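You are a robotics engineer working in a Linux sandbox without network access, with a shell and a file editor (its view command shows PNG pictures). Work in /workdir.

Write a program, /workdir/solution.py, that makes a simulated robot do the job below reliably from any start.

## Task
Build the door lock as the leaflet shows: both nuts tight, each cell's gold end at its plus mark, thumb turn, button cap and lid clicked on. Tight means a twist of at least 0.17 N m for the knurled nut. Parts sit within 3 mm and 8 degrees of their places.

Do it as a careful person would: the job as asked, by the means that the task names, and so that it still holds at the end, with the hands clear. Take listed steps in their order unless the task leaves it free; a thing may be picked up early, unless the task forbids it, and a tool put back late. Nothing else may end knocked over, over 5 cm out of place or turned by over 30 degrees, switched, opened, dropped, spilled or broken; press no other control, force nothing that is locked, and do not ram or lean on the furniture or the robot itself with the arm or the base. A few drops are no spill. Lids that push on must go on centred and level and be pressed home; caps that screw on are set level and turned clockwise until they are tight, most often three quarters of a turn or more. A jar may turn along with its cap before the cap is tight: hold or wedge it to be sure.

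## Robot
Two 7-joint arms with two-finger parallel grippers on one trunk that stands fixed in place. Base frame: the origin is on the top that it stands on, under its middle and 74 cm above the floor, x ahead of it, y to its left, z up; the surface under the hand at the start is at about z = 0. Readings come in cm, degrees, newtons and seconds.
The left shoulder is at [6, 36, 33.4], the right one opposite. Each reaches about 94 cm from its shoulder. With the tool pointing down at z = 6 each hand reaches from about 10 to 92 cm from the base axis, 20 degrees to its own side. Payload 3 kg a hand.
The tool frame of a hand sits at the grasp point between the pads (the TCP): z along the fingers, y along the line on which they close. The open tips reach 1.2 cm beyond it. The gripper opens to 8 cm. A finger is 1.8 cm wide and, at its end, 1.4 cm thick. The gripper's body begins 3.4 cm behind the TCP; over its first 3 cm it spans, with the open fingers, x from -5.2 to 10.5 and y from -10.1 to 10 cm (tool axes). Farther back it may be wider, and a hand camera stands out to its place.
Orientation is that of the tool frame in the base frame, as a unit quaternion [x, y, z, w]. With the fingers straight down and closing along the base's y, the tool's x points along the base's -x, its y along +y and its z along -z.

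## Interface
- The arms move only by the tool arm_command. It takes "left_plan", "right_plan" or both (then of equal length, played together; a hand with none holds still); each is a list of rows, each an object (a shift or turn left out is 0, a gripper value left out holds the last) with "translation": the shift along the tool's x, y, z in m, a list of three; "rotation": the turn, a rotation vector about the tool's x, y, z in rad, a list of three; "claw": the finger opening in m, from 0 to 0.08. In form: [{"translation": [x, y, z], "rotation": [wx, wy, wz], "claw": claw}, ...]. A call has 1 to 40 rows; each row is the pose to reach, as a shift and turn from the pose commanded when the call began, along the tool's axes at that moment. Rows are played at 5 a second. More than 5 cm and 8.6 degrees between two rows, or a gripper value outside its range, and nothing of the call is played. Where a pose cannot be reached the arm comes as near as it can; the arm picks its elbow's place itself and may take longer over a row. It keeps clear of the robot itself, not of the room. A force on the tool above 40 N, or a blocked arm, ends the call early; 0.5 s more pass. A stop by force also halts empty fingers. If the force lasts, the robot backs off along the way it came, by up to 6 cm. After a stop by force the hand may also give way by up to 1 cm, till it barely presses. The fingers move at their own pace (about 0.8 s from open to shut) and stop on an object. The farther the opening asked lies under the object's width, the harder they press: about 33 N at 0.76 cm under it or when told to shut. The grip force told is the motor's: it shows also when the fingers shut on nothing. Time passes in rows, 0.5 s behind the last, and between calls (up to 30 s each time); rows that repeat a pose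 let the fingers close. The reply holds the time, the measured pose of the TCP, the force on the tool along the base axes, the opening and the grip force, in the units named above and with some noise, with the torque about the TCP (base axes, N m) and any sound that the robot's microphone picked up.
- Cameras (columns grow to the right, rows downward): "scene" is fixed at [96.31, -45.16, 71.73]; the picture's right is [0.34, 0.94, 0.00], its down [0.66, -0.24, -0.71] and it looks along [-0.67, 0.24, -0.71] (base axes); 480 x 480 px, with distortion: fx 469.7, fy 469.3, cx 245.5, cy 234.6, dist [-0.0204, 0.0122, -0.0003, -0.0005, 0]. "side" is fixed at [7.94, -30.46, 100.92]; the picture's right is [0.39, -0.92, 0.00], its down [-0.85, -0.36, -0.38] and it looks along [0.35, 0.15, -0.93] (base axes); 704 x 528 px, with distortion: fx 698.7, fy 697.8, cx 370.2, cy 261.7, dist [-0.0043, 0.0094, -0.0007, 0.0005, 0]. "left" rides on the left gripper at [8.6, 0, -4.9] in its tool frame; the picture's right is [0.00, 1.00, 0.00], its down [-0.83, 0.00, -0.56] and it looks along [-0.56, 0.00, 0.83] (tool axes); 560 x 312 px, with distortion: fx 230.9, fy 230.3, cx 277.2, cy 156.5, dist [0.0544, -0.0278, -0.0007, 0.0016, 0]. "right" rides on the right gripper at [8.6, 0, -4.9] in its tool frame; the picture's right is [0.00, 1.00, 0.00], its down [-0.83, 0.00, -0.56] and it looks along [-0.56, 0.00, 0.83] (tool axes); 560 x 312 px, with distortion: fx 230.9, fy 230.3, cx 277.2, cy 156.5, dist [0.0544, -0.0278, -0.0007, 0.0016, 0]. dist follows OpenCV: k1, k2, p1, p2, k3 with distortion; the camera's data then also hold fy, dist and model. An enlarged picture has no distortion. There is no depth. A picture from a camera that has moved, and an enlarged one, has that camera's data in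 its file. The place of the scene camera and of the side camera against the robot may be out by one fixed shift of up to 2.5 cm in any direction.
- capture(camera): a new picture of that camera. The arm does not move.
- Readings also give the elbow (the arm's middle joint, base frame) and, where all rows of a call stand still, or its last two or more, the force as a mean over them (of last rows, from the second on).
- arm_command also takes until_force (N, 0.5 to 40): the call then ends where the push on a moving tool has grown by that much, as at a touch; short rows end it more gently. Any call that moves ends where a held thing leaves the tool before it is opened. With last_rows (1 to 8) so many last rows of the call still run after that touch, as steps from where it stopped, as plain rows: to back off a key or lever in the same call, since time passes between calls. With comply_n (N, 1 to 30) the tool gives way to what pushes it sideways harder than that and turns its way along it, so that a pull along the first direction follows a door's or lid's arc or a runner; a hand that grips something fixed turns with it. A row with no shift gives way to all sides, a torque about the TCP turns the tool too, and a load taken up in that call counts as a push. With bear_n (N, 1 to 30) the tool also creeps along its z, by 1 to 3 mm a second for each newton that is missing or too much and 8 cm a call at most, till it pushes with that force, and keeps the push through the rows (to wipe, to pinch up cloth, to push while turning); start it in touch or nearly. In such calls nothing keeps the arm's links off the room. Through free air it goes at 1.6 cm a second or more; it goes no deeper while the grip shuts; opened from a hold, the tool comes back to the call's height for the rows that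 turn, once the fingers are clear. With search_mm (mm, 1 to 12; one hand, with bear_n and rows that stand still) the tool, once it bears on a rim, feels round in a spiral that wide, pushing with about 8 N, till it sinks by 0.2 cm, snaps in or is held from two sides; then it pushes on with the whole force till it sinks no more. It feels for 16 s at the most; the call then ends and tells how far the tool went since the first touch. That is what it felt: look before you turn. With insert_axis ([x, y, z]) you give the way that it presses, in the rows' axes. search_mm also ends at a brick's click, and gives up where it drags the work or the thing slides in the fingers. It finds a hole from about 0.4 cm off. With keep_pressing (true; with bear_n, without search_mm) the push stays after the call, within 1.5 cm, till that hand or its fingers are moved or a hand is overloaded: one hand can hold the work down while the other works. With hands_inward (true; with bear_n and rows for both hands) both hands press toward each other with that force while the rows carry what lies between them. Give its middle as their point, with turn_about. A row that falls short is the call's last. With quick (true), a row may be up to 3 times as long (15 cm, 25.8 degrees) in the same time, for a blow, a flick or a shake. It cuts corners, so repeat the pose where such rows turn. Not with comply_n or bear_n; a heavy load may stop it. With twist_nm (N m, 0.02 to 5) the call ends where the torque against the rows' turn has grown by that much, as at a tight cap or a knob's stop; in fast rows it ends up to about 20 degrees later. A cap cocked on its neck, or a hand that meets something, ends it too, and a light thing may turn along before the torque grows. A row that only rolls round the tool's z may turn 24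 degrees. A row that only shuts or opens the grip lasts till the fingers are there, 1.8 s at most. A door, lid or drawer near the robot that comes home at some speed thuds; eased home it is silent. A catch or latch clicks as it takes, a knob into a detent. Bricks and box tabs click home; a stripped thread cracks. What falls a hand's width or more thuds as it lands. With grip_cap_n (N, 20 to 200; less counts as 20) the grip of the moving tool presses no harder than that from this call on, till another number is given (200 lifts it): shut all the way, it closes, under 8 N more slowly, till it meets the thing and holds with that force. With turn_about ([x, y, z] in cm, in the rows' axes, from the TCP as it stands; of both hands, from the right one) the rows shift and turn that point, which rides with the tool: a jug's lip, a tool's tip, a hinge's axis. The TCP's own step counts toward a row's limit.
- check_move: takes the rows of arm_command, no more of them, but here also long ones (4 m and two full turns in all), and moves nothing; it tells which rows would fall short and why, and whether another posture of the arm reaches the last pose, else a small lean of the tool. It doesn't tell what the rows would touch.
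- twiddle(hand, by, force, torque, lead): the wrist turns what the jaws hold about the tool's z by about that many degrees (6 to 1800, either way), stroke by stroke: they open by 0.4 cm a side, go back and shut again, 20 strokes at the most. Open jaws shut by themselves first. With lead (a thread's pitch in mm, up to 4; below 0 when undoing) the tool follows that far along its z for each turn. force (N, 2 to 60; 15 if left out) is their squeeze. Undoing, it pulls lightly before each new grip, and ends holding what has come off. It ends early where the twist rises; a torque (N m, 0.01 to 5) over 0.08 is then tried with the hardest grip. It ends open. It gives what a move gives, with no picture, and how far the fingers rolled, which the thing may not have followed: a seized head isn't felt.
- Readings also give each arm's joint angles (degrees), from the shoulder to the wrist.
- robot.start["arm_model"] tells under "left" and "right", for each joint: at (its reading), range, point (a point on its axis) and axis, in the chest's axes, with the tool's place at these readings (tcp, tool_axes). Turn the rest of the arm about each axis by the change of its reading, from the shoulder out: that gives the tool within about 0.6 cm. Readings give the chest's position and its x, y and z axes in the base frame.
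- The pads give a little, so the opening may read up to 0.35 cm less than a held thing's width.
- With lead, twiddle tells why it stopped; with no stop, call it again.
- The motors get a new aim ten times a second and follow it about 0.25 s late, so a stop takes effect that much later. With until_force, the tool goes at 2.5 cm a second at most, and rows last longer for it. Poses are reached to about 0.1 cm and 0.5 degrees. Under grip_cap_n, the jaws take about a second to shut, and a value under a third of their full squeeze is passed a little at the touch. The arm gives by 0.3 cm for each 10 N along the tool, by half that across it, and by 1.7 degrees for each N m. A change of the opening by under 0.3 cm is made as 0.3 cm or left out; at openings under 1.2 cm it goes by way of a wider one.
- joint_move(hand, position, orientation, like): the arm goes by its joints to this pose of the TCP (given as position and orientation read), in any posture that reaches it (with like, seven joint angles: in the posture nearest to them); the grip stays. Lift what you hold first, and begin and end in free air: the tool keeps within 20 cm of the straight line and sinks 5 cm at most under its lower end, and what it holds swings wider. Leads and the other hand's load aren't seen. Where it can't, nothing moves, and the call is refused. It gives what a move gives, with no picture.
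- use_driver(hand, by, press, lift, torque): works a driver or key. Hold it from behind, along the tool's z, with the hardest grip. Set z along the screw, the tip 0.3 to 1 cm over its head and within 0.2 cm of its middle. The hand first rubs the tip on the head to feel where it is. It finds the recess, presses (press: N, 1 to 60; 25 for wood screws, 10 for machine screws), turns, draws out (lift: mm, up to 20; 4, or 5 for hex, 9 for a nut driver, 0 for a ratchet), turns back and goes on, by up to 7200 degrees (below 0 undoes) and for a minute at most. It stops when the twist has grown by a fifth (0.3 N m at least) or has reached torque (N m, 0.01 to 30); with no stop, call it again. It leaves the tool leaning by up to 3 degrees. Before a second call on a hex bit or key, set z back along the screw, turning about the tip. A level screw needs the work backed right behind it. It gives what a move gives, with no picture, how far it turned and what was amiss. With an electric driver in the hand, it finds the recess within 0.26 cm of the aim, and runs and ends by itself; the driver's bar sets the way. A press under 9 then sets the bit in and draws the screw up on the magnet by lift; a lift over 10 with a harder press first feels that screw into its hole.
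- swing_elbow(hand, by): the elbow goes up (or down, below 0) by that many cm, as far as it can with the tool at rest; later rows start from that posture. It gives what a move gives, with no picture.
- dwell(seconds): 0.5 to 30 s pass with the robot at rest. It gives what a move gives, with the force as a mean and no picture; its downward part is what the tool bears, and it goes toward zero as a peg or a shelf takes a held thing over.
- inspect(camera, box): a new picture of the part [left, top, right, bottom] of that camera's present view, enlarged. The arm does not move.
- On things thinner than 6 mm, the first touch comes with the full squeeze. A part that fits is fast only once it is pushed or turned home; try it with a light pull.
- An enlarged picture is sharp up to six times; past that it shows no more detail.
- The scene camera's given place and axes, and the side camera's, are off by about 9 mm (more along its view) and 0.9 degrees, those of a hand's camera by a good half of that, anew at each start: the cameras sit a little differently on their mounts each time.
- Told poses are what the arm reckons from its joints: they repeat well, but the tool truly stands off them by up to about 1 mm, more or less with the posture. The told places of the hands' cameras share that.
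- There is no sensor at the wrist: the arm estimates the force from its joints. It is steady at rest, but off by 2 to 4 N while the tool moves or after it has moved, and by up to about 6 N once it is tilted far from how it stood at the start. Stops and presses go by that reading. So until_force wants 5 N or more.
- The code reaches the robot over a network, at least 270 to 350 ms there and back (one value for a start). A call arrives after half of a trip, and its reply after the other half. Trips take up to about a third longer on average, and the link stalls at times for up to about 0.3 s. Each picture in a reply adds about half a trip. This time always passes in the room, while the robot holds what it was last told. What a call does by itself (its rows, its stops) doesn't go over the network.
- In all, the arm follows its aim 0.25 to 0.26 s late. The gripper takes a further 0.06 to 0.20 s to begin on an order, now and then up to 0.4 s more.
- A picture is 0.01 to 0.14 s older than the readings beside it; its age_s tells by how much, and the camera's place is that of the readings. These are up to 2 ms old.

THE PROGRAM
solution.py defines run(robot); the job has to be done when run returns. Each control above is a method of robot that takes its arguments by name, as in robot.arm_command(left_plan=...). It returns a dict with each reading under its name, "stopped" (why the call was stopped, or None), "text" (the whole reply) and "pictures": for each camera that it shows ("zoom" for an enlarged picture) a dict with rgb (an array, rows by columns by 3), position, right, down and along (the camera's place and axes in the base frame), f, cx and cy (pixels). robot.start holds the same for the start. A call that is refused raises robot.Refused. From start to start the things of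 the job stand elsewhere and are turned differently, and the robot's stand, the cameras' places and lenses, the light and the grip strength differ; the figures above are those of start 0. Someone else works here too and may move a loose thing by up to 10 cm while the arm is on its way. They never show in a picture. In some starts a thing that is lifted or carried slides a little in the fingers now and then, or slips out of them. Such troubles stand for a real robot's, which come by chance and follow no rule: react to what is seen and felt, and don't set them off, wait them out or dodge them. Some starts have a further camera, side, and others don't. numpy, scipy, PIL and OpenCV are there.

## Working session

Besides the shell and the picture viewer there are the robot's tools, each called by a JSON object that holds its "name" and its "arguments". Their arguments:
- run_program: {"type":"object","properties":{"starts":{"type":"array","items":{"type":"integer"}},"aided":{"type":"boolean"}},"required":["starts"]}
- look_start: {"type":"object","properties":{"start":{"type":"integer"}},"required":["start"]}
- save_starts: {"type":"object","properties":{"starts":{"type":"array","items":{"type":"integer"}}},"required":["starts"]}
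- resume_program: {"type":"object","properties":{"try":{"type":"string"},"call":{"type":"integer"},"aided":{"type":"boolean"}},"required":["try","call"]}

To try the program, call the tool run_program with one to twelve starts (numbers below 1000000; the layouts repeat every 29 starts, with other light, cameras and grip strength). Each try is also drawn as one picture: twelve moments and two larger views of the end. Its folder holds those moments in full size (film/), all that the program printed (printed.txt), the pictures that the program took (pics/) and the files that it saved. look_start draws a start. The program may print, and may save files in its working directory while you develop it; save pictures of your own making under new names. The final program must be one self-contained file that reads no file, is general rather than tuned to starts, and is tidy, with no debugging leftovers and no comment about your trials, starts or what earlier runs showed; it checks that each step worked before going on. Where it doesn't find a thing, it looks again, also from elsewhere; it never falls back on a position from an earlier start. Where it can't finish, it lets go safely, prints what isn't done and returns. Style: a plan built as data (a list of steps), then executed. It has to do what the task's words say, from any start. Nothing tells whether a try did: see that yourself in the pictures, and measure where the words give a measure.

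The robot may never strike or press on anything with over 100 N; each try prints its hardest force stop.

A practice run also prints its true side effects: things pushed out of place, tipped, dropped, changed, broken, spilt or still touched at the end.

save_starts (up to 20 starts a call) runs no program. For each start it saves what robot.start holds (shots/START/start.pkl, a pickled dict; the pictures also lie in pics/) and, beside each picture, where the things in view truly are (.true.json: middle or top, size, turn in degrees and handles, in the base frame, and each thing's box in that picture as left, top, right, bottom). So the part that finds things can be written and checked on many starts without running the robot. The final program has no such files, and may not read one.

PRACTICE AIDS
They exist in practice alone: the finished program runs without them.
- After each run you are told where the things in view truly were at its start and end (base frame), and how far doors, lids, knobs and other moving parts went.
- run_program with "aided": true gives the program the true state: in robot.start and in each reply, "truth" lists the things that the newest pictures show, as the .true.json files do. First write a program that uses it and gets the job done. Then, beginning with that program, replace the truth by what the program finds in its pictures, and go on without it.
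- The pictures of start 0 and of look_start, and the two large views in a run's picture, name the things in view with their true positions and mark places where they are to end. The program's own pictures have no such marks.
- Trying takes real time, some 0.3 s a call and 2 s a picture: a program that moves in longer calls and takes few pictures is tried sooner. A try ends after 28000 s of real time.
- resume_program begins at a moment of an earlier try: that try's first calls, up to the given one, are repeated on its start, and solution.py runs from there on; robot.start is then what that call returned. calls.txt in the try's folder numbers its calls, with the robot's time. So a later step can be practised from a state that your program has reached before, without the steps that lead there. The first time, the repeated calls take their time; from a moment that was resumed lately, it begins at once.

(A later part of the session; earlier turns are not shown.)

```bash
cd /workdir && ls && wc -l src/*.py && cat src/a_geom.py src/b_arm.py
```

```text
build.py
colours.py
dev.py
ed.py
exp
fitparts.py
fitplate.py
fitplate2.py
fitplate3.py
grab.py
lay.py
lib.py
m9.pkl
montage.py
o1.txt
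o2.txt
ortho.py
pics
plate0.pkl
plate_cam.pkl
plate_tool.pkl
plates.pkl
probe_rows.pkl
runs
shots
show.py
showplan.sh
solution.py
spots.pkl
src
src_v1
src_v2
start0
t_a.py
t_align.py
t_align2.py
t_an.py
t_an2.py
t_an3.py
t_an4.py
t_an5.py
t_arm.py
t_arm2.py
t_b2.py
t_base.py
t_bias.py
t_cal.py
t_cal2.py
t_cover.py
t_ex.py
t_fing.py
t_fing2.py
t_fit.py
t_leaf.py
t_mount.py
t_one.py
t_park.py
t_plan.py
t_plan2.py
t_plates.py
t_probe.py
t_probe2.py
t_probe3.py
t_rack.py
t_ref.py
t_spot.py
t_spot2.py
t_spread.py
t_why.py
truth.py
view
xlib.py
  229 src/a_geom.py
  135 src/b_arm.py
  265 src/c_motion.py
  172 src/d_shapes.py
  280 src/e_vision.py
   70 src/f_bench.py
  183 src/g_carry.py
  201 src/h_look.py
   40 src/i_steps.py
  248 src/j_work.py
 1823 total
"""Builds the door lock of the leaflet with two arms and their hand cameras.

Lengths are in cm and angles in degrees unless a name says otherwise. A pose is a 4 x 4 matrix.
"""
import itertools
from contextlib import suppress
from dataclasses import dataclass, replace
from functools import cache, cached_property

import cv2
import numpy as np
from scipy import ndimage
from scipy.spatial import ConvexHull
from scipy.spatial.distance import cdist
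from scipy.spatial.transform import Rotation


# ---------------------------------------------------------------- poses

def pose(xyz=(0, 0, 0), yaw=0.0):
    """A shift and a turn about z."""
    c, s = np.cos(np.radians(yaw)), np.sin(np.radians(yaw))
    return np.array([[c, -s, 0, xyz[0]], [s, c, 0, xyz[1]], [0, 0, 1, xyz[2]], [0, 0, 0, 1.0]])


def shift(x=0.0, y=0.0, z=0.0):
    return pose((x, y, z))


def twist(v):
    """The pose given by three shifts and a rotation vector."""
    T = pose(v[:3])
    T[:3, :3] = cv2.Rodrigues(np.radians(np.array(v[3:6], float)))[0]
    return T


def turn(x=0.0, y=0.0, z=0.0):
    return twist([0, 0, 0, x, y, z])


def untwist(T):
    return np.r_[T[:3, 3], Rotation.from_matrix(T[:3, :3]).as_rotvec(degrees=True)]


def inv(T):
    out = np.eye(4)
    out[:3, :3] = T[:3, :3].T
    out[:3, 3] = -T[:3, :3].T @ T[:3, 3]
    return out


def apply(T, points):
    return np.asarray(points, float) @ T[:3, :3].T + T[:3, 3]


def yaw_of(T):
    return np.degrees(np.arctan2(T[1, 0], T[0, 0]))


def tilt_of(T):
    return np.degrees(np.arccos(np.clip(T[2, 2], -1, 1)))


def most_upright(T):
    """The pose turned about its own y till its z points as far up as it can."""
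    return T @ turn(y=np.degrees(np.arctan2(T[2, 0], T[2, 2])))


def wrap(angle, period=360.0):
    return (angle + period / 2) % period - period / 2


def norm(v, axis=-1):
    return np.sqrt(np.sum(np.square(v), axis=axis))


# ---------------------------------------------------------------- shapes

class Solid:
    """A convex piece of one colour. A flat one is a mark on a face that looks along `facing`.

    The outline of a piece that is not `sharp` does not show as a clean edge.
    """

    def __init__(self, points, colour, facing=None, sharp=True):
        self.points = np.array(points, float)
        self.colour, self.sharp = colour, sharp
        self.facing = None if facing is None else np.array(facing, float)
        self._planes = None

    @property
    def planes(self):
        if self._planes is None:
            self._planes = np.unique(ConvexHull(self.points).equations.round(5), axis=0)
        return self._planes

    def moved(self, T):
        facing = None if self.facing is None else T[:3, :3] @ self.facing
        out = Solid(apply(T, self.points), self.colour, facing, self.sharp)
        if facing is None:
            out._planes = self.planes @ inv(T)
        return out

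    def skin(self, spacing):
        """Points on the surface, about `spacing` apart."""
        found = []
        for a, b, c in self.points[ConvexHull(self.points).simplices]:
            n = int(max(norm(b - a), norm(c - a)) / spacing * 1.5) + 1
            u, v = np.nonzero(np.add.outer(np.arange(n + 1), np.arange(n + 1)) <= n)
            found.append(a + np.outer(u / n, b - a) + np.outer(v / n, c - a))
        found = np.vstack(found)
        found = found[np.argsort(-norm(found - self.points.mean(0)))]
        return found[np.unique(np.round(found / spacing), axis=0, return_index=True)[1]]


def circle(x, y, z, r, n=28):
    a = np.arange(n) * 2 * np.pi / n
    r = r * (1 + (np.pi / n) ** 2 / 3)
    return np.c_[x + r * np.cos(a), y + r * np.sin(a), np.full(n, z, float)]


def block(x, y, z, colour, bevel=0.0):
    """A box between the limits x, y and z, with its edges rounded by `bevel`."""
    inner = np.array(list(itertools.product(*[(lo + bevel, hi - bevel) for lo, hi in (x, y, z)])))
    if not bevel:
        return Solid(inner, colour)
    out = np.sign(inner - inner.mean(0))
    ways = np.array([w for w in itertools.product((0, 1), repeat=3) if any(w)], float)
    ways /= norm(ways)[:, None]
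    return Solid((inner[:, None] + bevel * out[:, None] * ways).reshape(-1, 3), colour)


def rod(x, y, z, r, colour, bevel=0.0):
    """An upright cylinder between the heights z, with its top edge cut by `bevel`."""
    rings = [circle(x, y, z[0], r), circle(x, y, z[1] - bevel, r)]
    return Solid(np.vstack(rings + ([circle(x, y, z[1], r - bevel)] if bevel else [])), colour)


def disc(x, y, z, r, colour):
    return Solid(circle(x, y, z, r), colour, (0, 0, 1))


def patch(x, y, z, colour, sharp=True):
    return Solid([(u, v, z) for u in x for v in y], colour, (0, 0, 1), sharp)


def placed(solids, T):
    return [s.moved(T) for s in solids]


def blocked(eye, points, solids):
    """Which of the points are hidden from the eye by any of the solids."""
    rays = points - eye
    lengths = norm(rays)
    hidden = np.zeros(len(points), bool)
    for s in solids:
        if s.facing is not None:
            continue
        middle = s.points.mean(0) - eye
        reach = np.max(norm(s.points - eye - middle))
        near = np.flatnonzero((middle @ middle - (rays @ middle / lengths) ** 2 < reach ** 2) & ~hidden)
        if len(near):
            rate = rays[near] @ s.planes[:, :3].T
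            gap = -(s.planes[:, :3] @ eye + s.planes[:, 3] + 0.008)
            t = gap / np.where(np.abs(rate) < 1e-9, 1e-9, rate)
            enter = np.where(rate < -1e-9, t, 0).max(1)
            hidden[near] = enter < np.where(rate < -1e-9, 1, t).min(1).clip(None, 1)
    return hidden


# ---------------------------------------------------------------- pictures

class Picture:
    """A picture with the model of its camera. `at` is the camera's pose: x right, y down, z ahead.

    A hand's picture also knows the pose of the tool.
    """

    def __init__(self, data):
        self.rgb = data['rgb']
        self.height, self.width = self.rgb.shape[:2]
        self.focal = np.array([data['f'], data.get('fy', data['f'])], float)
        self.centre = np.array([data['cx'], data['cy']], float)
        self.dist = np.array(data.get('dist', np.zeros(5)), float)
        self.told = pose(data['position'])
        axes = np.column_stack([data['right'], data['down'], data['along']])
        self.told[:3, :3] = Rotation.from_matrix(axes).as_matrix()
        self.at, self.tool = self.told, None
        self.shades = {}

    @cached_property
    def light(self):
        """The picture in linear light, in which blur leaves an edge in its place."""
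        return cv2.GaussianBlur((self.rgb.astype(np.float32) / 255) ** 2.2, (0, 0), 0.7)

    def pixels(self, local):
        """Where points in the camera's own frame show."""
        xy = local[..., :2] / np.maximum(local[..., 2:], 1e-2)
        if self.dist.any():
            k1, k2, p1, p2, _ = self.dist
            x, y = xy[..., 0].clip(-3, 3), xy[..., 1].clip(-3, 3)
            r2 = np.minimum(x * x + y * y, 2.3)
            gain = 1 + k1 * r2 + k2 * r2 * r2
            xy = np.stack([x * gain + 2 * p1 * x * y + p2 * (r2 + 2 * x * x),
                           y * gain + 2 * p2 * x * y + p1 * (r2 + 2 * y * y)], -1)
        return xy * self.focal + self.centre - 0.5

    def project(self, points):
        return self.pixels(apply(inv(self.at), points))

    def inside(self, uv, border=0):
        return np.all((uv >= border) & (uv <= [self.width - 1 - border, self.height - 1 - border]), axis=-1)

    def on_level(self, uv, z):
        """The points at height z that show at these pixels."""
        K = np.array([[self.focal[0], 0, self.centre[0] - 0.5], [0, self.focal[1], self.centre[1] - 0.5], [0, 0, 1]])
        xy = cv2.undistortPoints(np.array(uv, float).reshape(-1, 1, 2), K, self.dist)[:, 0]
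        rays = np.c_[xy, np.ones(len(xy))] @ self.at[:3, :3].T
        return self.at[:3, 3] + rays * ((z - self.at[2, 3]) / np.minimum(rays[:, 2], -1e-3))[:, None]


def tone(light):
    """Brightness with the dark tones spread, for judging contrast."""
    return np.sqrt(255 * light ** (1 / 2.2) + 12)


def sample(image, uv):
    return cv2.remap(image, uv[..., 0].astype(np.float32), uv[..., 1].astype(np.float32), cv2.INTER_LINEAR,
                     borderMode=cv2.BORDER_REPLICATE)


# ---------------------------------------------------------------- the arms
# Joint angles are kept in the right arm's sense; the left arm reads its roll joints the other way.

HANDS = ('left', 'right')
OTHER = {'left': 'right', 'right': 'left'}
SHOULDER = {'left': np.array([6.0, 36.0, 33.4]), 'right': np.array([6.0, -36.0, 33.4])}
SENSE = {'left': np.array([-1, 1, -1, 1, -1, 1, -1.0]), 'right': np.ones(7)}
MIRROR = {'left': np.array([1, -1, 1.0]), 'right': np.ones(3)}
JOINT_RANGE = np.array([[-164, 164], [-99, 99], [-164, 164], [6, 174], [-164, 164], [-33, 179], [-209, 119.0]])
LIMITS = {h: np.sort(JOINT_RANGE * SENSE[h][:, None], axis=1) for h in HANDS}
LINKS = np.array([[0, 0, 0], [0, 0, 0], [0, 0, 31.6], [8.25, 0, 0], [-8.25, 0, 38.4], [0, 0, 0], [-8.8, 0, 0]])
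AXES = (2, 1, 2, 1, 2, 1, 2)
TOOL_LENGTH = 20.7
POINTING_DOWN = turn(y=180)
MOUNT = shift(8.6, 0, -4.9) @ turn(y=-34.2) @ turn(z=90)
TIP = 1.2
EMPTY_HAND = 4.0
CARRY_HEIGHT = 16.0

# Spheres (x, y, z, radius) that cover each link in its own frame; the last list is in the tool frame.
LINK_SPHERES = [
    [(0, -7.3, 0, 5.8), (0, -3, 0, 5.8), (0, -4, -7, 5.6), (0, -1, -12.5, 5.6), (0, 0, -17, 5.8)],
    [(0, 7.3, 0, 5.8), (0, 3, 0, 5.8), (0, 4, 7, 5.6), (0, 1, 12.5, 5.6), (0, 0, 17, 5.8)],
    [(0, 0, -10, 5.8), (3, 2, -4.5, 5.8), (8.25, 6, 0, 5.5), (8.25, 2, 0, 5.7)],
    [(0, -2, 0, 5.7), (0, -6, 0, 5.5), (-5.2, -2, 4.5, 5.8), (-8.25, 0, 10, 5.8)],
    [(0, 0, -23, 5.8), (0, 3, -18.5, 5.3), (0, 6.5, -14, 3.8), (0, 8.3, -10, 3.5), (0, 9.3, -6, 3.7),
     (0, 8.3, 0, 5), (0, 4.5, 0, 5.2)],
    [(0, -0.8, 0, 5.2), (-4.5, 0, -0.5, 5.2), (-8.8, 0, -4, 5), (-8.8, 0, 1, 5)],
    [(0, 0, -13, 4.8), (0, -6, -12.3, 3), (0, 0, -7, 3.5), (0, 4, -6.7, 3.3), (0, -4, -6.7, 3.3),
     (0, 7.7, -6.3, 3), (0, -7.7, -6.3, 3), (0, 7.7, -9.5, 3), (0, -7.7, -9.5, 3),
     (-4, 0, -6, 2.5), (-4, 0, -9, 2.5), (5.3, 0, -8, 1.5), (8.8, 0, -5.9, 2.5)],
]
SPHERE_LINK = np.concatenate([[k] * len(s) for k, s in enumerate(LINK_SPHERES)])
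SPHERES = np.vstack(LINK_SPHERES)
SPHERES[SPHERE_LINK == 6, 2] += TOOL_LENGTH
FOOT_SPHERES = np.array([(0, 0, 10, 5.9), (0.3, 0, 3, 7.2), (-6, 0, 5, 7.5), (-3, 5, -1, 5), (-3, -5, -1, 5),
                         (-10.5, 4.5, 0, 5.8), (-10.5, -4.5, 0, 5.8)])
OWN_MARGIN = 3.6
MAST_SPHERES = np.array([(0, 0, 2.5, 5.6), (3, 0, 9.5, 4.4), (-2, 0, 9.5, 4.4), (-7, 0, 9.5, 4.4)]
                        + [(0.23 * (12 - z), 0, z, 2.8) for z in np.arange(14, 76, 3.5)] + [(-17, 0, 85, 13)])
STAND_SPHERES = np.vstack([MAST_SPHERES] + [FOOT_SPHERES + [*SHOULDER[h][:2], 0, 0] for h in HANDS])


def rotations(axis, angles):
    """Rotation matrices about y (axis 1) or z (axis 2)."""
    c, s = np.cos(np.radians(angles)), np.sin(np.radians(angles))
    R = np.zeros(np.shape(angles) + (3, 3))
    i, j = (2, 0) if axis == 1 else (0, 1)
    R[..., axis, axis], R[..., i, i], R[..., j, j], R[..., j, i], R[..., i, j] = 1, c, c, s, -s
    return R


def link_frames(hand, q):
    """Axes (n, 7, 3, 3) and origins (n, 7, 3) of the links for postures q (n, 7)."""
    R, p = np.eye(3), np.tile(SHOULDER[hand], (len(q), 1))
    axes, origins = [], []
    for k in range(7):
        p = p + R @ LINKS[k]
        R = R @ rotations(AXES[k], q[:, k])
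        axes.append(R)
        origins.append(p)
    return np.stack(axes, 1), np.stack(origins, 1)


def tool_pose(hand, q):
    R, p = link_frames(hand, np.array([q]))
    T = pose(p[0, 6] + TOOL_LENGTH * R[0, 6, :, 2])
    T[:3, :3] = R[0, 6]
    return T


def tool_points(hand, q):
    R, p = link_frames(hand, q)
    return p[:, 6] + TOOL_LENGTH * R[:, 6, :, 2]


def tool_at(xyz, yaw=0.0, lean=0.0):
    """The tool pointing down, camera behind it as seen along `yaw`, tips leant toward the camera's side."""
    return pose(xyz, yaw) @ POINTING_DOWN @ turn(y=lean)


def postures(hand, T, step=4.0):
    """All postures that give this tool pose, for rolls of the last joint `step` apart."""
    q7 = np.tile(np.arange(*LIMITS[hand][6], step), 2)
    branch = np.repeat([1, -1], len(q7) // 2)
    R6 = T[:3, :3] @ rotations(2, -q7)
    back = SHOULDER[hand] - (apply(T, [0, 0, -TOOL_LENGTH]) - R6 @ LINKS[6])
    upper, fore = LINKS[2] + LINKS[3], LINKS[4]
    with np.errstate(invalid='ignore'):
        bend = np.arccos((norm(back) ** 2 - upper @ upper - fore @ fore) / (2 * norm(upper) * norm(fore)))
        q4 = np.degrees(bend + np.arctan2(upper[0], upper[2]) - np.arctan2(fore[0], fore[2]))
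        v4 = -(rotations(1, -q4) @ upper + fore)
        v6 = np.einsum('nji,nj->ni', R6, back)
        q6 = np.degrees(branch * np.arccos(v4[:, 2] / np.hypot(v6[:, 0], v6[:, 2])) - np.arctan2(v6[:, 0], v6[:, 2]))
    v5 = np.einsum('nij,nj->ni', rotations(1, q6), v6)
    q5 = np.degrees(np.arctan2(0, v4[:, 0]) - np.arctan2(v5[:, 1], v5[:, 0]))
    R3 = R6 @ rotations(1, -q6) @ rotations(2, -q5) @ rotations(1, -q4)
    q1 = np.degrees(np.arctan2(R3[:, 1, 2], R3[:, 0, 2]))
    q2 = np.degrees(np.arccos(R3[:, 2, 2].clip(-1, 1)))
    q3 = np.degrees(np.arctan2(R3[:, 2, 1], -R3[:, 2, 0]))
    q = np.vstack([np.c_[wrap(np.c_[q1 + flip, sign * q2, q3 + flip, q4, q5, q6]), q7]
                   for sign, flip in ((1, 0), (-1, 180))])
    return q[limit_room(hand, q) > 0]


def limit_room(hand, q):
    return np.minimum(q - LIMITS[hand][:, 0], LIMITS[hand][:, 1] - q).min(-1)


def follow(hand, q, T, steps=4):
    """The postures through which the least joint motion takes the tool straight to T."""
    start = tool_pose(hand, q)
    path = [np.array(q, float)]
    for k in range(1, steps + 1):
        goal, q = between(start, T, k / steps), path[-1].copy()
        for _ in range(3):
            R, p = (a[0] for a in link_frames(hand, q[None]))
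            tcp = p[6] + TOOL_LENGTH * R[6, :, 2]
            axes = R[np.arange(7), :, AXES]
            J = np.c_[np.cross(axes, tcp - p), 30 * axes].T
            miss = np.r_[goal[:3, 3] - tcp, 30 * cv2.Rodrigues(goal[:3, :3] @ R[6].T)[0][:, 0]]
            q += np.degrees(J.T @ np.linalg.solve(J @ J.T + 0.01 * np.eye(6), miss))
        path.append(q)


def between(A, B, share):
    return A @ twist(untwist(inv(A) @ B) * share)


def sphere_centres(hand, q):
    R, p = link_frames(hand, q)
    return np.einsum('nkij,kj->nki', R[:, SPHERE_LINK], SPHERES[:, :3] * MIRROR[hand]) + p[:, SPHERE_LINK]
```

```bash
cd /workdir && cat src/c_motion.py src/d_shapes.py
```

```text
# ---------------------------------------------------------------- moving clear of things

class Trouble(Exception):
    """A step did not work; the program may try it again."""


class Refusal(Trouble):
    """The robot would not do a call."""


SELF_PAIRS = np.array([(i, j) for i, j in itertools.combinations(range(len(SPHERES)), 2)
                       if SPHERE_LINK[j] - SPHERE_LINK[i] >= 4
                       or SPHERE_LINK[i] == 4 and SPHERE_LINK[j] == 6 and SPHERES[i, 2] < -5])
JOINT_WEIGHT = np.array([1, 1, 1, 1, 0.6, 0.6, 0.35])
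FOLDS = ((-44, 140), (-30, 125), (-35, 105), (-20, 85), (-25, 75))


def folded(way, shoulder, elbow):
    """An arm drawn in toward its own foot, with the tool pointing down."""
    return np.array([way, shoulder, 0, elbow, 0, 180 - shoulder - elbow, 0.0])


class Room:
    """What the links must keep clear of: the robot itself, the table, walls and tall things."""

    def __init__(self):
        self.walls = np.zeros((0, 4))
        self.tall = []
        self.posture, self.parked = {}, {}
        self.random = np.random.default_rng(0)

    def furnish(self, base, stand):
        """Sets the walls behind and beside the work, and a place for each arm to wait that is far from the work."""
        feet = apply(inv(base), list(SHOULDER.values()))[:, 0]
        back = apply(inv(base), stand.points.mean(0))[1] + 4
        self.walls = np.array([(0, -1, 0, back), (1, 0, 0, max(64, 14 - feet.min())),
                               (-1, 0, 0, max(64, 14 + feet.max()))]) @ inv(base)
        self.tall = [stand]
        places = [*itertools.product(range(-40, 41, 16), range(-20, 21, 10)), *itertools.product((-9, 0, 9), (-4, 4))]
        tools = [base @ tool_at((x, y, 5), yaw) for x, y in places for yaw in range(0, 360, 90)]
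        self.parked = {}
        self.parked = {hand: self.waiting_posture(hand, base, tools) for hand in HANDS}

    def waiting_posture(self, hand, base, tools):
        """The folded posture that is least in the way of the other arm at these tool poses, and easy to swing to."""
        theirs = np.vstack([self.choices(OTHER[hand], T)[0][:1] for T in tools])
        centres = sphere_centres(OTHER[hand], theirs).reshape(-1, 3)
        toward = np.degrees(np.arctan2(*(base[:3, 3] - SHOULDER[hand])[1::-1]))

        def cost(q):
            gaps = cdist(centres, sphere_centres(hand, q[None])[0]).reshape(len(theirs), -1).min(1)
            cramped = max(0, 3 - self.clearance(hand, np.linspace(np.r_[toward, q[1:]], q, 16), {}).min())
            overhead = max(0, 55 - norm((tool_pose(hand, q) - base)[:2, 3]))
            return abs(q[0] - toward) / 30 - q[3] / 25 + 8 * np.clip(26 - gaps, 0, 14).mean() + 3 * cramped + overhead / 6

        return min((folded(way, *bend) for way in range(-135, 136, 15) for bend in FOLDS), key=cost)

    def clearance(self, hand, q, others, load=0.0):
        """The least gap of each posture, with the other arm as in `others` and a ball of radius `load` in hand."""
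        centres, radii, links = sphere_centres(hand, q), SPHERES[:, 3], SPHERE_LINK
        i, j = SELF_PAIRS.T
        gaps = [norm(centres[:, i] - centres[:, j]) - radii[i] - radii[j] - np.where(links[i] < 2, OWN_MARGIN, -0.5),
                centres[..., 2] - radii + np.where(links < 6, -4.5, 2)]
        if load:
            centres = np.concatenate([centres, tool_points(hand, q)[:, None]], 1)
            radii, links = np.r_[radii, load], np.r_[links, 6]
        fixed = STAND_SPHERES + np.outer(np.arange(len(STAND_SPHERES)) >= len(MAST_SPHERES), [0, 0, 0, OWN_MARGIN])
        if OTHER[hand] in others:
            other = sphere_centres(OTHER[hand], others[OTHER[hand]][None])[0]
            fixed = np.vstack([fixed, np.c_[other, SPHERES[:, 3] + OWN_MARGIN + 0.5]])
        outer = links >= 2
        apart = cdist(centres[:, outer].reshape(-1, 3), fixed[:, :3]) - fixed[:, 3]
        gaps.append(apart.min(1).reshape(len(q), -1) - radii[outer])
        gaps += [centres[:, outer] @ wall[:3] + wall[3] - radii[outer] for wall in self.walls]
        gaps += [(centres @ s.planes[:, :3].T + s.planes[:, 3]).max(-1) - radii for s in self.tall]
        return np.concatenate(gaps, 1).min(1)

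    def hides(self, eye, points, hand=None):
        """Which points the robot hides from an eye, not counting the hand that carries the eye."""
        balls = np.vstack([STAND_SPHERES] + [np.c_[sphere_centres(h, self.posture[h][None])[0], SPHERES[:, 3]]
                                             [(SPHERE_LINK < 6) | (h != hand)] for h in HANDS])
        rays, centres = points - eye, balls[:, :3] - eye
        share = (rays @ centres.T / norm(rays)[:, None] ** 2).clip(0, 1)
        return (norm(share[..., None] * rays[:, None] - centres) < balls[:, 3]).any(1)

    def strain(self, hand, q):
        """How awkward each posture is; infinite where it is out of range or too near to something."""
        spare, gap = limit_room(hand, q), self.clearance(hand, q, self.parked)
        cost = ((q[:, 2] / 50) ** 2 + (q[:, 4] / 60) ** 2 + 25 / spare.clip(1) + 6 / gap.clip(0.5, 8)
                + (np.minimum(q[:, 3] - 60, 0) / 15) ** 2)
        return np.where((spare > 7) & (gap > 0.7), cost, np.inf)

    def choices(self, hand, T):
        """Free postures for a tool pose with their costs, the most comfortable first."""
        q = postures(hand, T)
        q = q[(limit_room(hand, q) > 9) & (np.abs(q[:, 2]) < 100) & (np.abs(q[:, 4]) < 120) & (q[:, 3] > 35)]
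        cost = self.strain(hand, q) if len(q) else np.zeros(0)
        order = np.argsort(cost)[:np.isfinite(cost).sum()]
        return q[order], cost[order]

    def route(self, hand, start, goal, load):
        """Postures through which straight joint moves lead to the goal, well above the work."""
        ends = np.array([start, goal])
        at_ends = self.clearance(hand, ends, self.posture, load) - 0.3
        floor = min(CARRY_HEIGHT, tool_points(hand, ends)[:, 2].min()) - 1.5

        def free(a, b):
            q = np.linspace(a, b, 2 + int(np.abs(JOINT_WEIGHT * (b - a)).max() / 2))
            level = link_frames(hand, q)[0][:, 6, 2, 2].max() < -0.2
            need = (at_ends + (cdist(q * JOINT_WEIGHT, ends * JOINT_WEIGHT) - 15).clip(0) / 15).min(1).clip(None, 2.5)
            return (level and tool_points(hand, q)[:, 2].min() > floor
                    and np.all(self.clearance(hand, q, self.posture, load) > need))

        if free(start, goal):
            return [goal]
        trees = [[[start]], [[goal]]]
        for attempt in range(2500):
            aim = self.random.normal(start + self.random.random() * (goal - start), (15 + attempt / 25) * JOINT_WEIGHT)
            aim = aim.clip(LIMITS[hand][:, 0] + 12, LIMITS[hand][:, 1] - 12)
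            grown = []
            for tree in trees:
                path = min(tree, key=lambda p: norm(JOINT_WEIGHT * (p[-1] - aim)))
                for share in (1.0, 0.3):
                    step = path[-1] + share * (aim - path[-1])
                    if free(path[-1], step):
                        tree.append(path + [step])
                        grown += [tree[-1]] * (share == 1)
                        break
            if len(grown) == 2:
                path, short = grown[0] + grown[1][-2::-1], [start]
                while len(path) > 1:
                    path = path[next((k for k in range(len(path) - 1, 1, -1) if free(path[0], path[k])), 1):]
                    short.append(path[0])
                return short[1:]
        raise Trouble(f'no free way for the {hand} arm')


class Arm:
    """One arm with its hand and camera."""

    def __init__(self, name, link, room):
        self.name, self.link, self.room = name, link, room
        self.lens = Picture(link.robot.start['pictures'][name])
        self.mount = np.eye(4)
        self.load = EMPTY_HAND
        self.aim = self.at

    def reading(self, key):
        return np.array(self.link.readings[f'{self.name}_{key}'], float)

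    @property
    def at(self):
        T = pose(self.reading('position'))
        T[:3, :3] = Rotation.from_quat(self.reading('orientation')).as_matrix()
        return T

    @property
    def q(self):
        return self.reading('joint angles') * SENSE[self.name]

    @property
    def width(self):
        return float(self.reading('gripper_width'))

    def play(self, rows, **options):
        return self.link.call('arm_command', **{f'{self.name}_plan': rows}, **options)

    def path(self, poses, **options):
        """Goes through poses, one a row. With until_force or twist_nm it tells whether it was stopped."""
        moves = [untwist(inv(self.aim) @ T) for T in poses]
        stopped = self.play([{'translation': (move[:3] / 100).tolist(), 'rotation': np.radians(move[3:]).tolist()}
                             for move in moves], **options)['stopped']
        astray = norm(untwist(inv(poses[-1]) @ self.at) / [1, 1, 1, 5, 5, 5]) > 0.7
        self.aim = self.at if stopped or astray else poses[-1]
        if stopped and not options or astray and not stopped:
            raise Trouble(f'the {self.name} hand did not get where it was sent')
        return bool(stopped)

    def line(self, goal, pace=2.5, **options):
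        """Goes straight, `pace` cm a row."""
        move = untwist(inv(self.aim) @ goal)
        count = int(np.clip(np.ceil(max(norm(move[:3]) / pace, norm(move[3:]) / 7)), 1, 40))
        return self.path([between(self.aim, goal, k / count) for k in range(1, count + 1)], **options)

    def feel_in(self, force):
        """Bears straight down and feels round till what the hand holds sinks."""
        self.play([{}] * 3, bear_n=force, search_mm=3, insert_axis=(-self.aim[2, :3]).tolist())
        self.aim = self.at

    def roll(self, angle):
        """Turns the hand quickly about its own axis."""
        count = int(abs(angle) / 23) + 1
        self.path([self.aim @ turn(z=angle * k / count) for k in range(1, count + 1)])

    def grip(self, opening, **options):
        if self.play([{'claw': float(np.clip(opening, 0, 8)) / 100}], **options)['stopped']:
            self.aim = self.at
        return self.width

    def travel(self, goal):
        """Goes by the joints to a posture, on a way that is clear. The robot finds its own way past a refused piece."""
        corners, pieces = [self.q, *self.room.route(self.name, self.q, goal, self.load)], []
        for start, end in zip(corners, corners[1:]):
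            way = tool_points(self.name, np.linspace(start, end, 9))
            bow = norm(way - np.linspace(way[0], way[-1], 9)).max()
            count = 1 + int(max(np.sqrt(bow / 5), np.abs(JOINT_WEIGHT * (end - start)).max() / 70))
            pieces.extend(np.linspace(start, end, count + 1)[1:])
        for q in pieces[:-1]:
            with suppress(Refusal):
                self.swing(q)
        self.swing(goal)

    def swing(self, q):
        T = tool_pose(self.name, q)
        stopped = self.link.call('joint_move', hand=self.name, position=T[:3, 3].tolist(),
                                 orientation=Rotation.from_matrix(T[:3, :3]).as_quat().tolist(),
                                 like=(q * SENSE[self.name]).tolist())['stopped']
        self.aim = T
        if stopped or norm((self.at - T)[:3, 3]) > 2:
            self.aim = self.at
            raise Trouble(f'the {self.name} arm was stopped on its way')

    def picture(self, box=None):
        if box is None:
            data = self.link.call('capture', camera=self.name)['pictures'][self.name]
        else:
            data = self.link.call('inspect', camera=self.name, box=[int(round(b)) for b in box])['pictures']['zoom']
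        picture = Picture(data)
        picture.tool = picture.told @ inv(MOUNT)
        picture.tool[:3, 3] = self.reading('position')
        picture.at = picture.tool @ MOUNT @ self.mount
        return picture

    def close_up(self, points, most=4.0):
        """A picture enlarged to just hold these points."""
        self.lens.at = self.at @ MOUNT @ self.mount
        size = np.array([self.lens.width, self.lens.height])
        uv = self.lens.project(points).clip(0, size)
        half = size / 2 * np.clip(np.max((np.ptp(uv, axis=0) + 16) / size), 1 / most, 1)
        middle = np.clip((uv.min(0) + uv.max(0)) / 2, half, size - half)
        return self.picture(np.r_[middle - half, middle + half])


class Link:
    """The robot, with its newest readings and the number of clicks that it has heard."""

    def __init__(self, robot, room):
        self.robot, self.room, self.readings, self.clicks = robot, room, {}, 0
        self.note(robot.start)

    def note(self, reply):
        self.readings.update(reply)
        for hand in HANDS:
            self.room.posture[hand] = np.array(self.readings[f'{hand}_joint angles'], float) * SENSE[hand]

    def call(self, control, **arguments):
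        try:
            reply = getattr(self.robot, control)(**arguments)
        except self.robot.Refused as refusal:
            raise Refusal(f'{control} was refused: {refusal}') from None
        self.note(reply)
        self.clicks += 'snap' in str(reply.get('heard'))
        return reply


# ---------------------------------------------------------------- the lock and its parts
# A part's frame lies on its underside. The base's frame lies on the table, x toward the bolt, y toward the leaflet.

DECK = 1.6
SLOTS = (-9.0, -7.2, -5.4, -3.6)
STUDS = ((-0.7, 0.5), (9.3, 4.0))
SPINDLE, POST, RING, BOLT_PIN, CRADLE = (4.2, 1.0), (7.1, 1.7), (6.8, 4.25), (6.4, -2.4), (1.0, 3.2)
STEM = (-3.5, -3.6)
ALONG, ACROSS = (0, 180), (90, 270)


def slab(x, y, z, colour, side=None):
    """A box whose top face shows as a face of its own."""
    return [block(x, y, z, colour if side is None else side), patch(x, y, z[1], colour)]


def peg(x, y, z, r, colour, bevel=0.0, side=None):
    return [rod(x, y, z, r, colour if side is None else side, bevel), disc(x, y, z[1], r - bevel, colour)]


def roller(axis, span, z, r, colour):
    """A cylinder that lies along x (axis 0) or y (axis 1) at height z."""
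    return rod(0, 0, span, r, colour).moved(shift(z=z) @ (turn(x=-90) if axis else turn(y=90)))


def base_shape():
    solids = [block((-13.12, 13.61), (-7.37, 7.37), (0, 1.26), 'grey', 0.1)]
    solids += slab((-10.7, 10.72), (-5.91, 5.91), (1.26, DECK), 'steel', '')
    solids += [rod(x, y, (1.26, 1.31), 0.36, '') for x in (-12.19, 12.62) for y in (-6.4, 6.4)]
    solids += [patch((-10.02, -2.55), (-2.55, 2.55), DECK, 'black')]
    solids += [block((x - 0.15, x + 0.15), (-2.55, 2.55), (DECK, 2.26), 'black') for x in np.arange(-9.9, -2, 1.8)]
    for side in (-1, 1):
        section = ((2.95, DECK), (2.95, 2.58), (2.55, DECK), (2.55, 2.32))
        solids.append(Solid([(x, side * y, z) for x in (-10.02, -2.55) for y, z in section], 'black'))
        solids.append(block((9.0, 9.94), sorted(BOLT_PIN[1] + side * np.array([1.05, 1.35])), (DECK, 2.16), ''))
        end = CRADLE[0] + side * np.array([1.75, 1.45, 0.8])
        solids.append(block(sorted(end[:2]), (1.95, 4.45), (DECK, 1.96), 'black'))
        solids += [block(sorted(end[1:]), y, (DECK, 1.96), 'black') for y in ((1.95, 2.25), (4.15, 4.45))]
        x = 1.3 + side * 1.9
        solids += [rod(x, -4.4, (DECK, 2.17), 0.4, 'gold'), rod(x, -4.4, (2.17, 2.87), 0.176, 'gold', 0.05)]
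    solids += [rod(*RING, (DECK, 1.99), 1.05, 'black'), disc(*RING, 1.99, 0.75, '')]
    solids += [block((-0.3, 2.9), (-2.2, -1.7), (DECK, 2.15), 'black')]
    solids += peg(*BOLT_PIN, (DECK, 2.68), 0.3, '', 0.1)
    for at, collar, step, r, top in [(STUDS[0], 0.42, 4.63, 0.295, 5.88), (STUDS[1], 0.42, 4.63, 0.295, 5.88),
                                     (SPINDLE, 0.6, 2.19, 0.295, 6.68), (POST, 0.5, 2.18, 0.245, 3.89)]:
        solids += [rod(*at, (DECK, step), collar, '')] + peg(*at, (step, top), r, '', 0.1)
    return solids


def plus_mark(slot, end):
    """Points on the gold plate that marks the plus end of a slot, if it is at this end."""
    return [(slot + x, y * end, DECK) for x in (-0.38, 0.38) for y in (1.28, 2.12)]


def gear_shape(root, hub, bore, colour):
    return ([Solid(rod(0, 0, (0, 0.55), root + 0.13, colour).points, colour, sharp=False), disc(0, 0, 0.6, root, colour)]
            + peg(0, 0, (0.6, 1.6), hub, colour) + [disc(0, 0, 1.6, bore, '')])


def finger_marks(opening):
    """The sides of both fingers that face the camera, in the tool frame."""
    return [Solid([(0.87, side * (opening / 2 + y), z) for y in span for z in (-0.545, 1.115)], colour, (1, 0, 0))
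            for side in (-1, 1) for span, colour in (((0.0, 0.936), 'black'), ((0.936, 1.433), 'white'))]


def hand_boxes(opening, closing_to=None):
    """Boxes (low and high corner, tool frame) round fingers, body and camera."""
    inner = (opening if closing_to is None else closing_to) / 2
    boxes = [((-3.2, -10.3, -13), (3.2, 10.3, -3.4)), ((-5.3, -3, -13), (-3.2, 3, -5.2)),
             ((6.3, -2.3, -9), (11, 2.3, -3.6))]
    for x, thick, z in ((0.9, 1.44, (-0.55, TIP)), (1.07, 1.9, (-1.6, -0.55)), (1.07, 2.65, (-3.4, -1.6))):
        boxes += [((-x, inner, z[0]), (x, opening / 2 + thick, z[1])), ((-x, -opening / 2 - thick, z[0]), (x, -inner, z[1]))]
    return np.array(boxes, float)


def finger_solids(opening):
    return [block(*box.T, '') for box in hand_boxes(opening)[3:]]


@dataclass
class Grip:
    """Where the pads meet a part, how far the tips go past that, the width there, and the turns of the hand that suit.

    Not every grip leaves room for fitting the part.
    """
    centre: tuple
    depth: float
    width: float
    yaws: tuple = ALONG
    fits: bool = False


@dataclass(eq=False)
class Kind:
    """A kind of part. It is the same when turned by `period`, and has about the same colours when moved by `doubts`."""
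    name: str
    solids: list
    period: float = 360
    grips: tuple = ()
    doubts: tuple = (np.eye(4),)

    @cached_property
    def points(self):
        return np.vstack([s.points for s in self.solids])

    @cached_property
    def radius(self):
        return norm(self.points[:, :2]).max()

    @cached_property
    def height(self):
        return self.points[:, 2].max()

    @cached_property
    def skin(self):
        """Points all over the surface."""
        return np.vstack([s.skin(0.25 + self.radius / 40) for s in self.solids if s.facing is None])


ROUND = 15
EITHER_WAY = (np.eye(4), turn(z=180))
BASE = Kind('base', base_shape())
CELL = Kind('cell', [roller(1, (-2.5, 0.9), 0.7, 0.7, 'teal'), roller(1, (0.9, 2.36), 0.7, 0.7, 'gold'),
                     roller(1, (2.36, 2.5), 0.7, 0.22, '')],
            360, (Grip((0, 0, 0.85), 0.3, 5.0, fits=True), Grip((0, 0, 0.75), 0.25, 1.4, ACROSS),
                  *(Grip((0, y, 0.7), 0.48, 1.4, ACROSS) for y in (0, 1.4, -1.4))), EITHER_WAY)
BUZZER = Kind('buzzer', [rod(0, 0, (0, 1.3), 0.69, 'black'), disc(0, 0, 1.3, 0.14, '')],
              ROUND, (Grip((0, 0, 0.95), 0.35, 1.4, fits=True), Grip((0, 0, 0.75), 0.5, 1.4)))
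BOLT = Kind('bolt', slab((-3.17, 1.86), (-1, 1), (0, 1.2), 'steel', '')
            + [block((1.86, 3.2), (-0.98, 0.98), (0, 1.3), 'gold', 0.2), disc(-2.14, 0, 1.2, 0.38, '')],
            360, (Grip((-0.5, 0, 0.9), 0.3, 2.0, fits=True), Grip((0, 0, 0.75), 0.35, 6.4, ACROSS, True),
                  *(Grip((x, 0, 0.8), 0.4, 2.0) for x in (1.5, -2))), EITHER_WAY)
BOARD = Kind('board', slab((-2.49, 2.49), (-1.79, 1.79), (0, 0.17), 'board')
             + [block((-0.95, 0.95), (-0.9, 0.5), (0.17, 1.6), 'blue', 0.08),
                block((1.55, 2.24), (0.2, 1.4), (0.17, 0.67), 'white'),
                block((-2.15, -1.25), (0.35, 1.25), (0.17, 0.33), 'black')]
             + [disc(x, -1.18, 0.17, 0.26, '') for x in (-1.9, 1.9)],
             360, (Grip((0, -0.2, 1.1), 0.55, 1.4, fits=True), Grip((0, -0.2, 1.25), 0.4, 1.9, ACROSS),
                   Grip((0, 0, 0.1), 0.5, 3.6), Grip((0, 0, 0.1), 0.5, 5.0, ACROSS)))
MOTOR = Kind('motor', [block((-1.4, 1.4), (-0.89, 0.89), (0, 1.7), '', 0.28),
                       patch((-0.6, 1.1), (-0.6, 0.6), 1.7, 'steel', False), patch((-1.19, -0.6), (-0.6, 0.6), 1.71, 'red'),
                       roller(0, (1.4, 2.0), 0.88, 0.15, ''), roller(0, (2.0, 3.63), 0.88, 0.36, 'white')],
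             360, (Grip((0.1, 0, 1.05), 0.35, 1.8, fits=True), Grip((1.1, 0, 0.88), 0.48, 5.0, ACROSS)))
LARGE_GEAR = Kind('large gear', gear_shape(1.65, 0.85, 0.34, 'white'),
                  ROUND, (Grip((0, 0, 1.25), 0.47, 1.7, fits=True), Grip((0, 0, 0.35), 0.5, 3.6)))
SMALL_GEAR = Kind('small gear', gear_shape(1.07, 0.65, 0.29, 'orange'),
                  ROUND, (Grip((0, 0, 1.25), 0.43, 1.3, fits=True), Grip((0, 0, 0.35), 0.5, 2.4)))
COVER = Kind('cover', slab((-6.29, 6.29), (-5.79, 5.79), (0, 3.4), 'steel', '')
             + peg(-0.1, 1, (3.4, 4.5), 2.1, 'steel', side='') + [disc(-0.1, 1, 4.5, 0.38, 'hole')]
             + [disc(x - 4.3, y, 3.4, 0.4, 'hole') for x, y in STUDS] + peg(*STEM, (3.4, 4.0), 0.4, 'white', 0.08),
             360, (Grip((-0.1, 1, 4.1), 0.52, 4.2, tuple(np.arange(22.5, 360, 45)), True),))
NUT = Kind('nut', [rod(0, 0, (0, 0.37), 0.7, ''), rod(0, 0, (0.37, 1.36), 1.21, 'gold'),
                   disc(0, 0, 1.4, 1.17, 'gold'), disc(0, 0, 1.4, 0.33, '')],
           ROUND, (Grip((0, 0, 0.95), 0.4, 2.4, fits=True),))
CAP = Kind('button cap', peg(0, 0, (0, 1.2), 0.945, 'red', 0.1), ROUND, (Grip((0, 0, 0.8), 0.4, 1.9, fits=True),))
TURN = Kind('thumb turn', [rod(0, 0, (0, 0.7), 1.49, 'black'), block((-1.69, 1.69), (-0.445, 0.445), (0.67, 2.2), 'black', 0.28)],
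            180, (Grip((0, 0, 1.55), 0.6, 0.9, fits=True), Grip((0, 0, 1.45), 0.45, 3.4, ACROSS), Grip((0, 0, 0.4), 0.5, 3.0)),
            tuple(turn(z=a) for a in range(0, 180, 20)))
LID = Kind('lid', [block((-4.1, 4.1), (-3.3, 3.3), (-0.1, 2.2), 'black', 0.22),
                   block((-1.77, 1.77), (-0.6, 0.6), (1.95, 3.2), 'grey', 0.28)],
           180, (Grip((0, 0, 2.8), 0.42, 1.2, fits=True), Grip((0, 0, 2.8), 0.42, 3.4, ACROSS), Grip((0, 0, 1.2), 0.5, 6.6)))
RACK = Kind('rack', [block((-7.4, 7.4), (-1.49, 1.49), (0, 0.5), 'wood', 0.05)]
            + [block((x + side - 0.125, x + side + 0.125), (-1.49, 1.49), (0.5, 0.9), 'wood')
               for x in (-5.7, -1.9, 1.9, 5.7) for side in (-0.87, 0.87)],
            180, (), tuple(shift(x) for x in np.linspace(-3.8, 3.8, 9)))
LEAFLET = Kind('leaflet', placed([patch((-21, 21), (0, 30.2), 0, ''), patch((-21, 21), (0, 9), 0.01, 'paper', False)],
                                 turn(x=61.5)))
LEAFLET_STAND = Solid([(x, y, z) for x in (-21, 21) for y, z in ((0, 0), (14.4, 26.6), (20, 26.6), (20, 0))], '')
BEHIND_BASE = Solid([(x, y, z) for x in (-30, 30) for y, z in ((22, 0), (34, 28), (42, 28), (42, 0))], '')
PARTS = {CELL: 4, BUZZER: 1, BOLT: 1, BOARD: 1, MOTOR: 1, LARGE_GEAR: 1, SMALL_GEAR: 1, COVER: 1, NUT: 2, CAP: 1, TURN: 1, LID: 1}
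```

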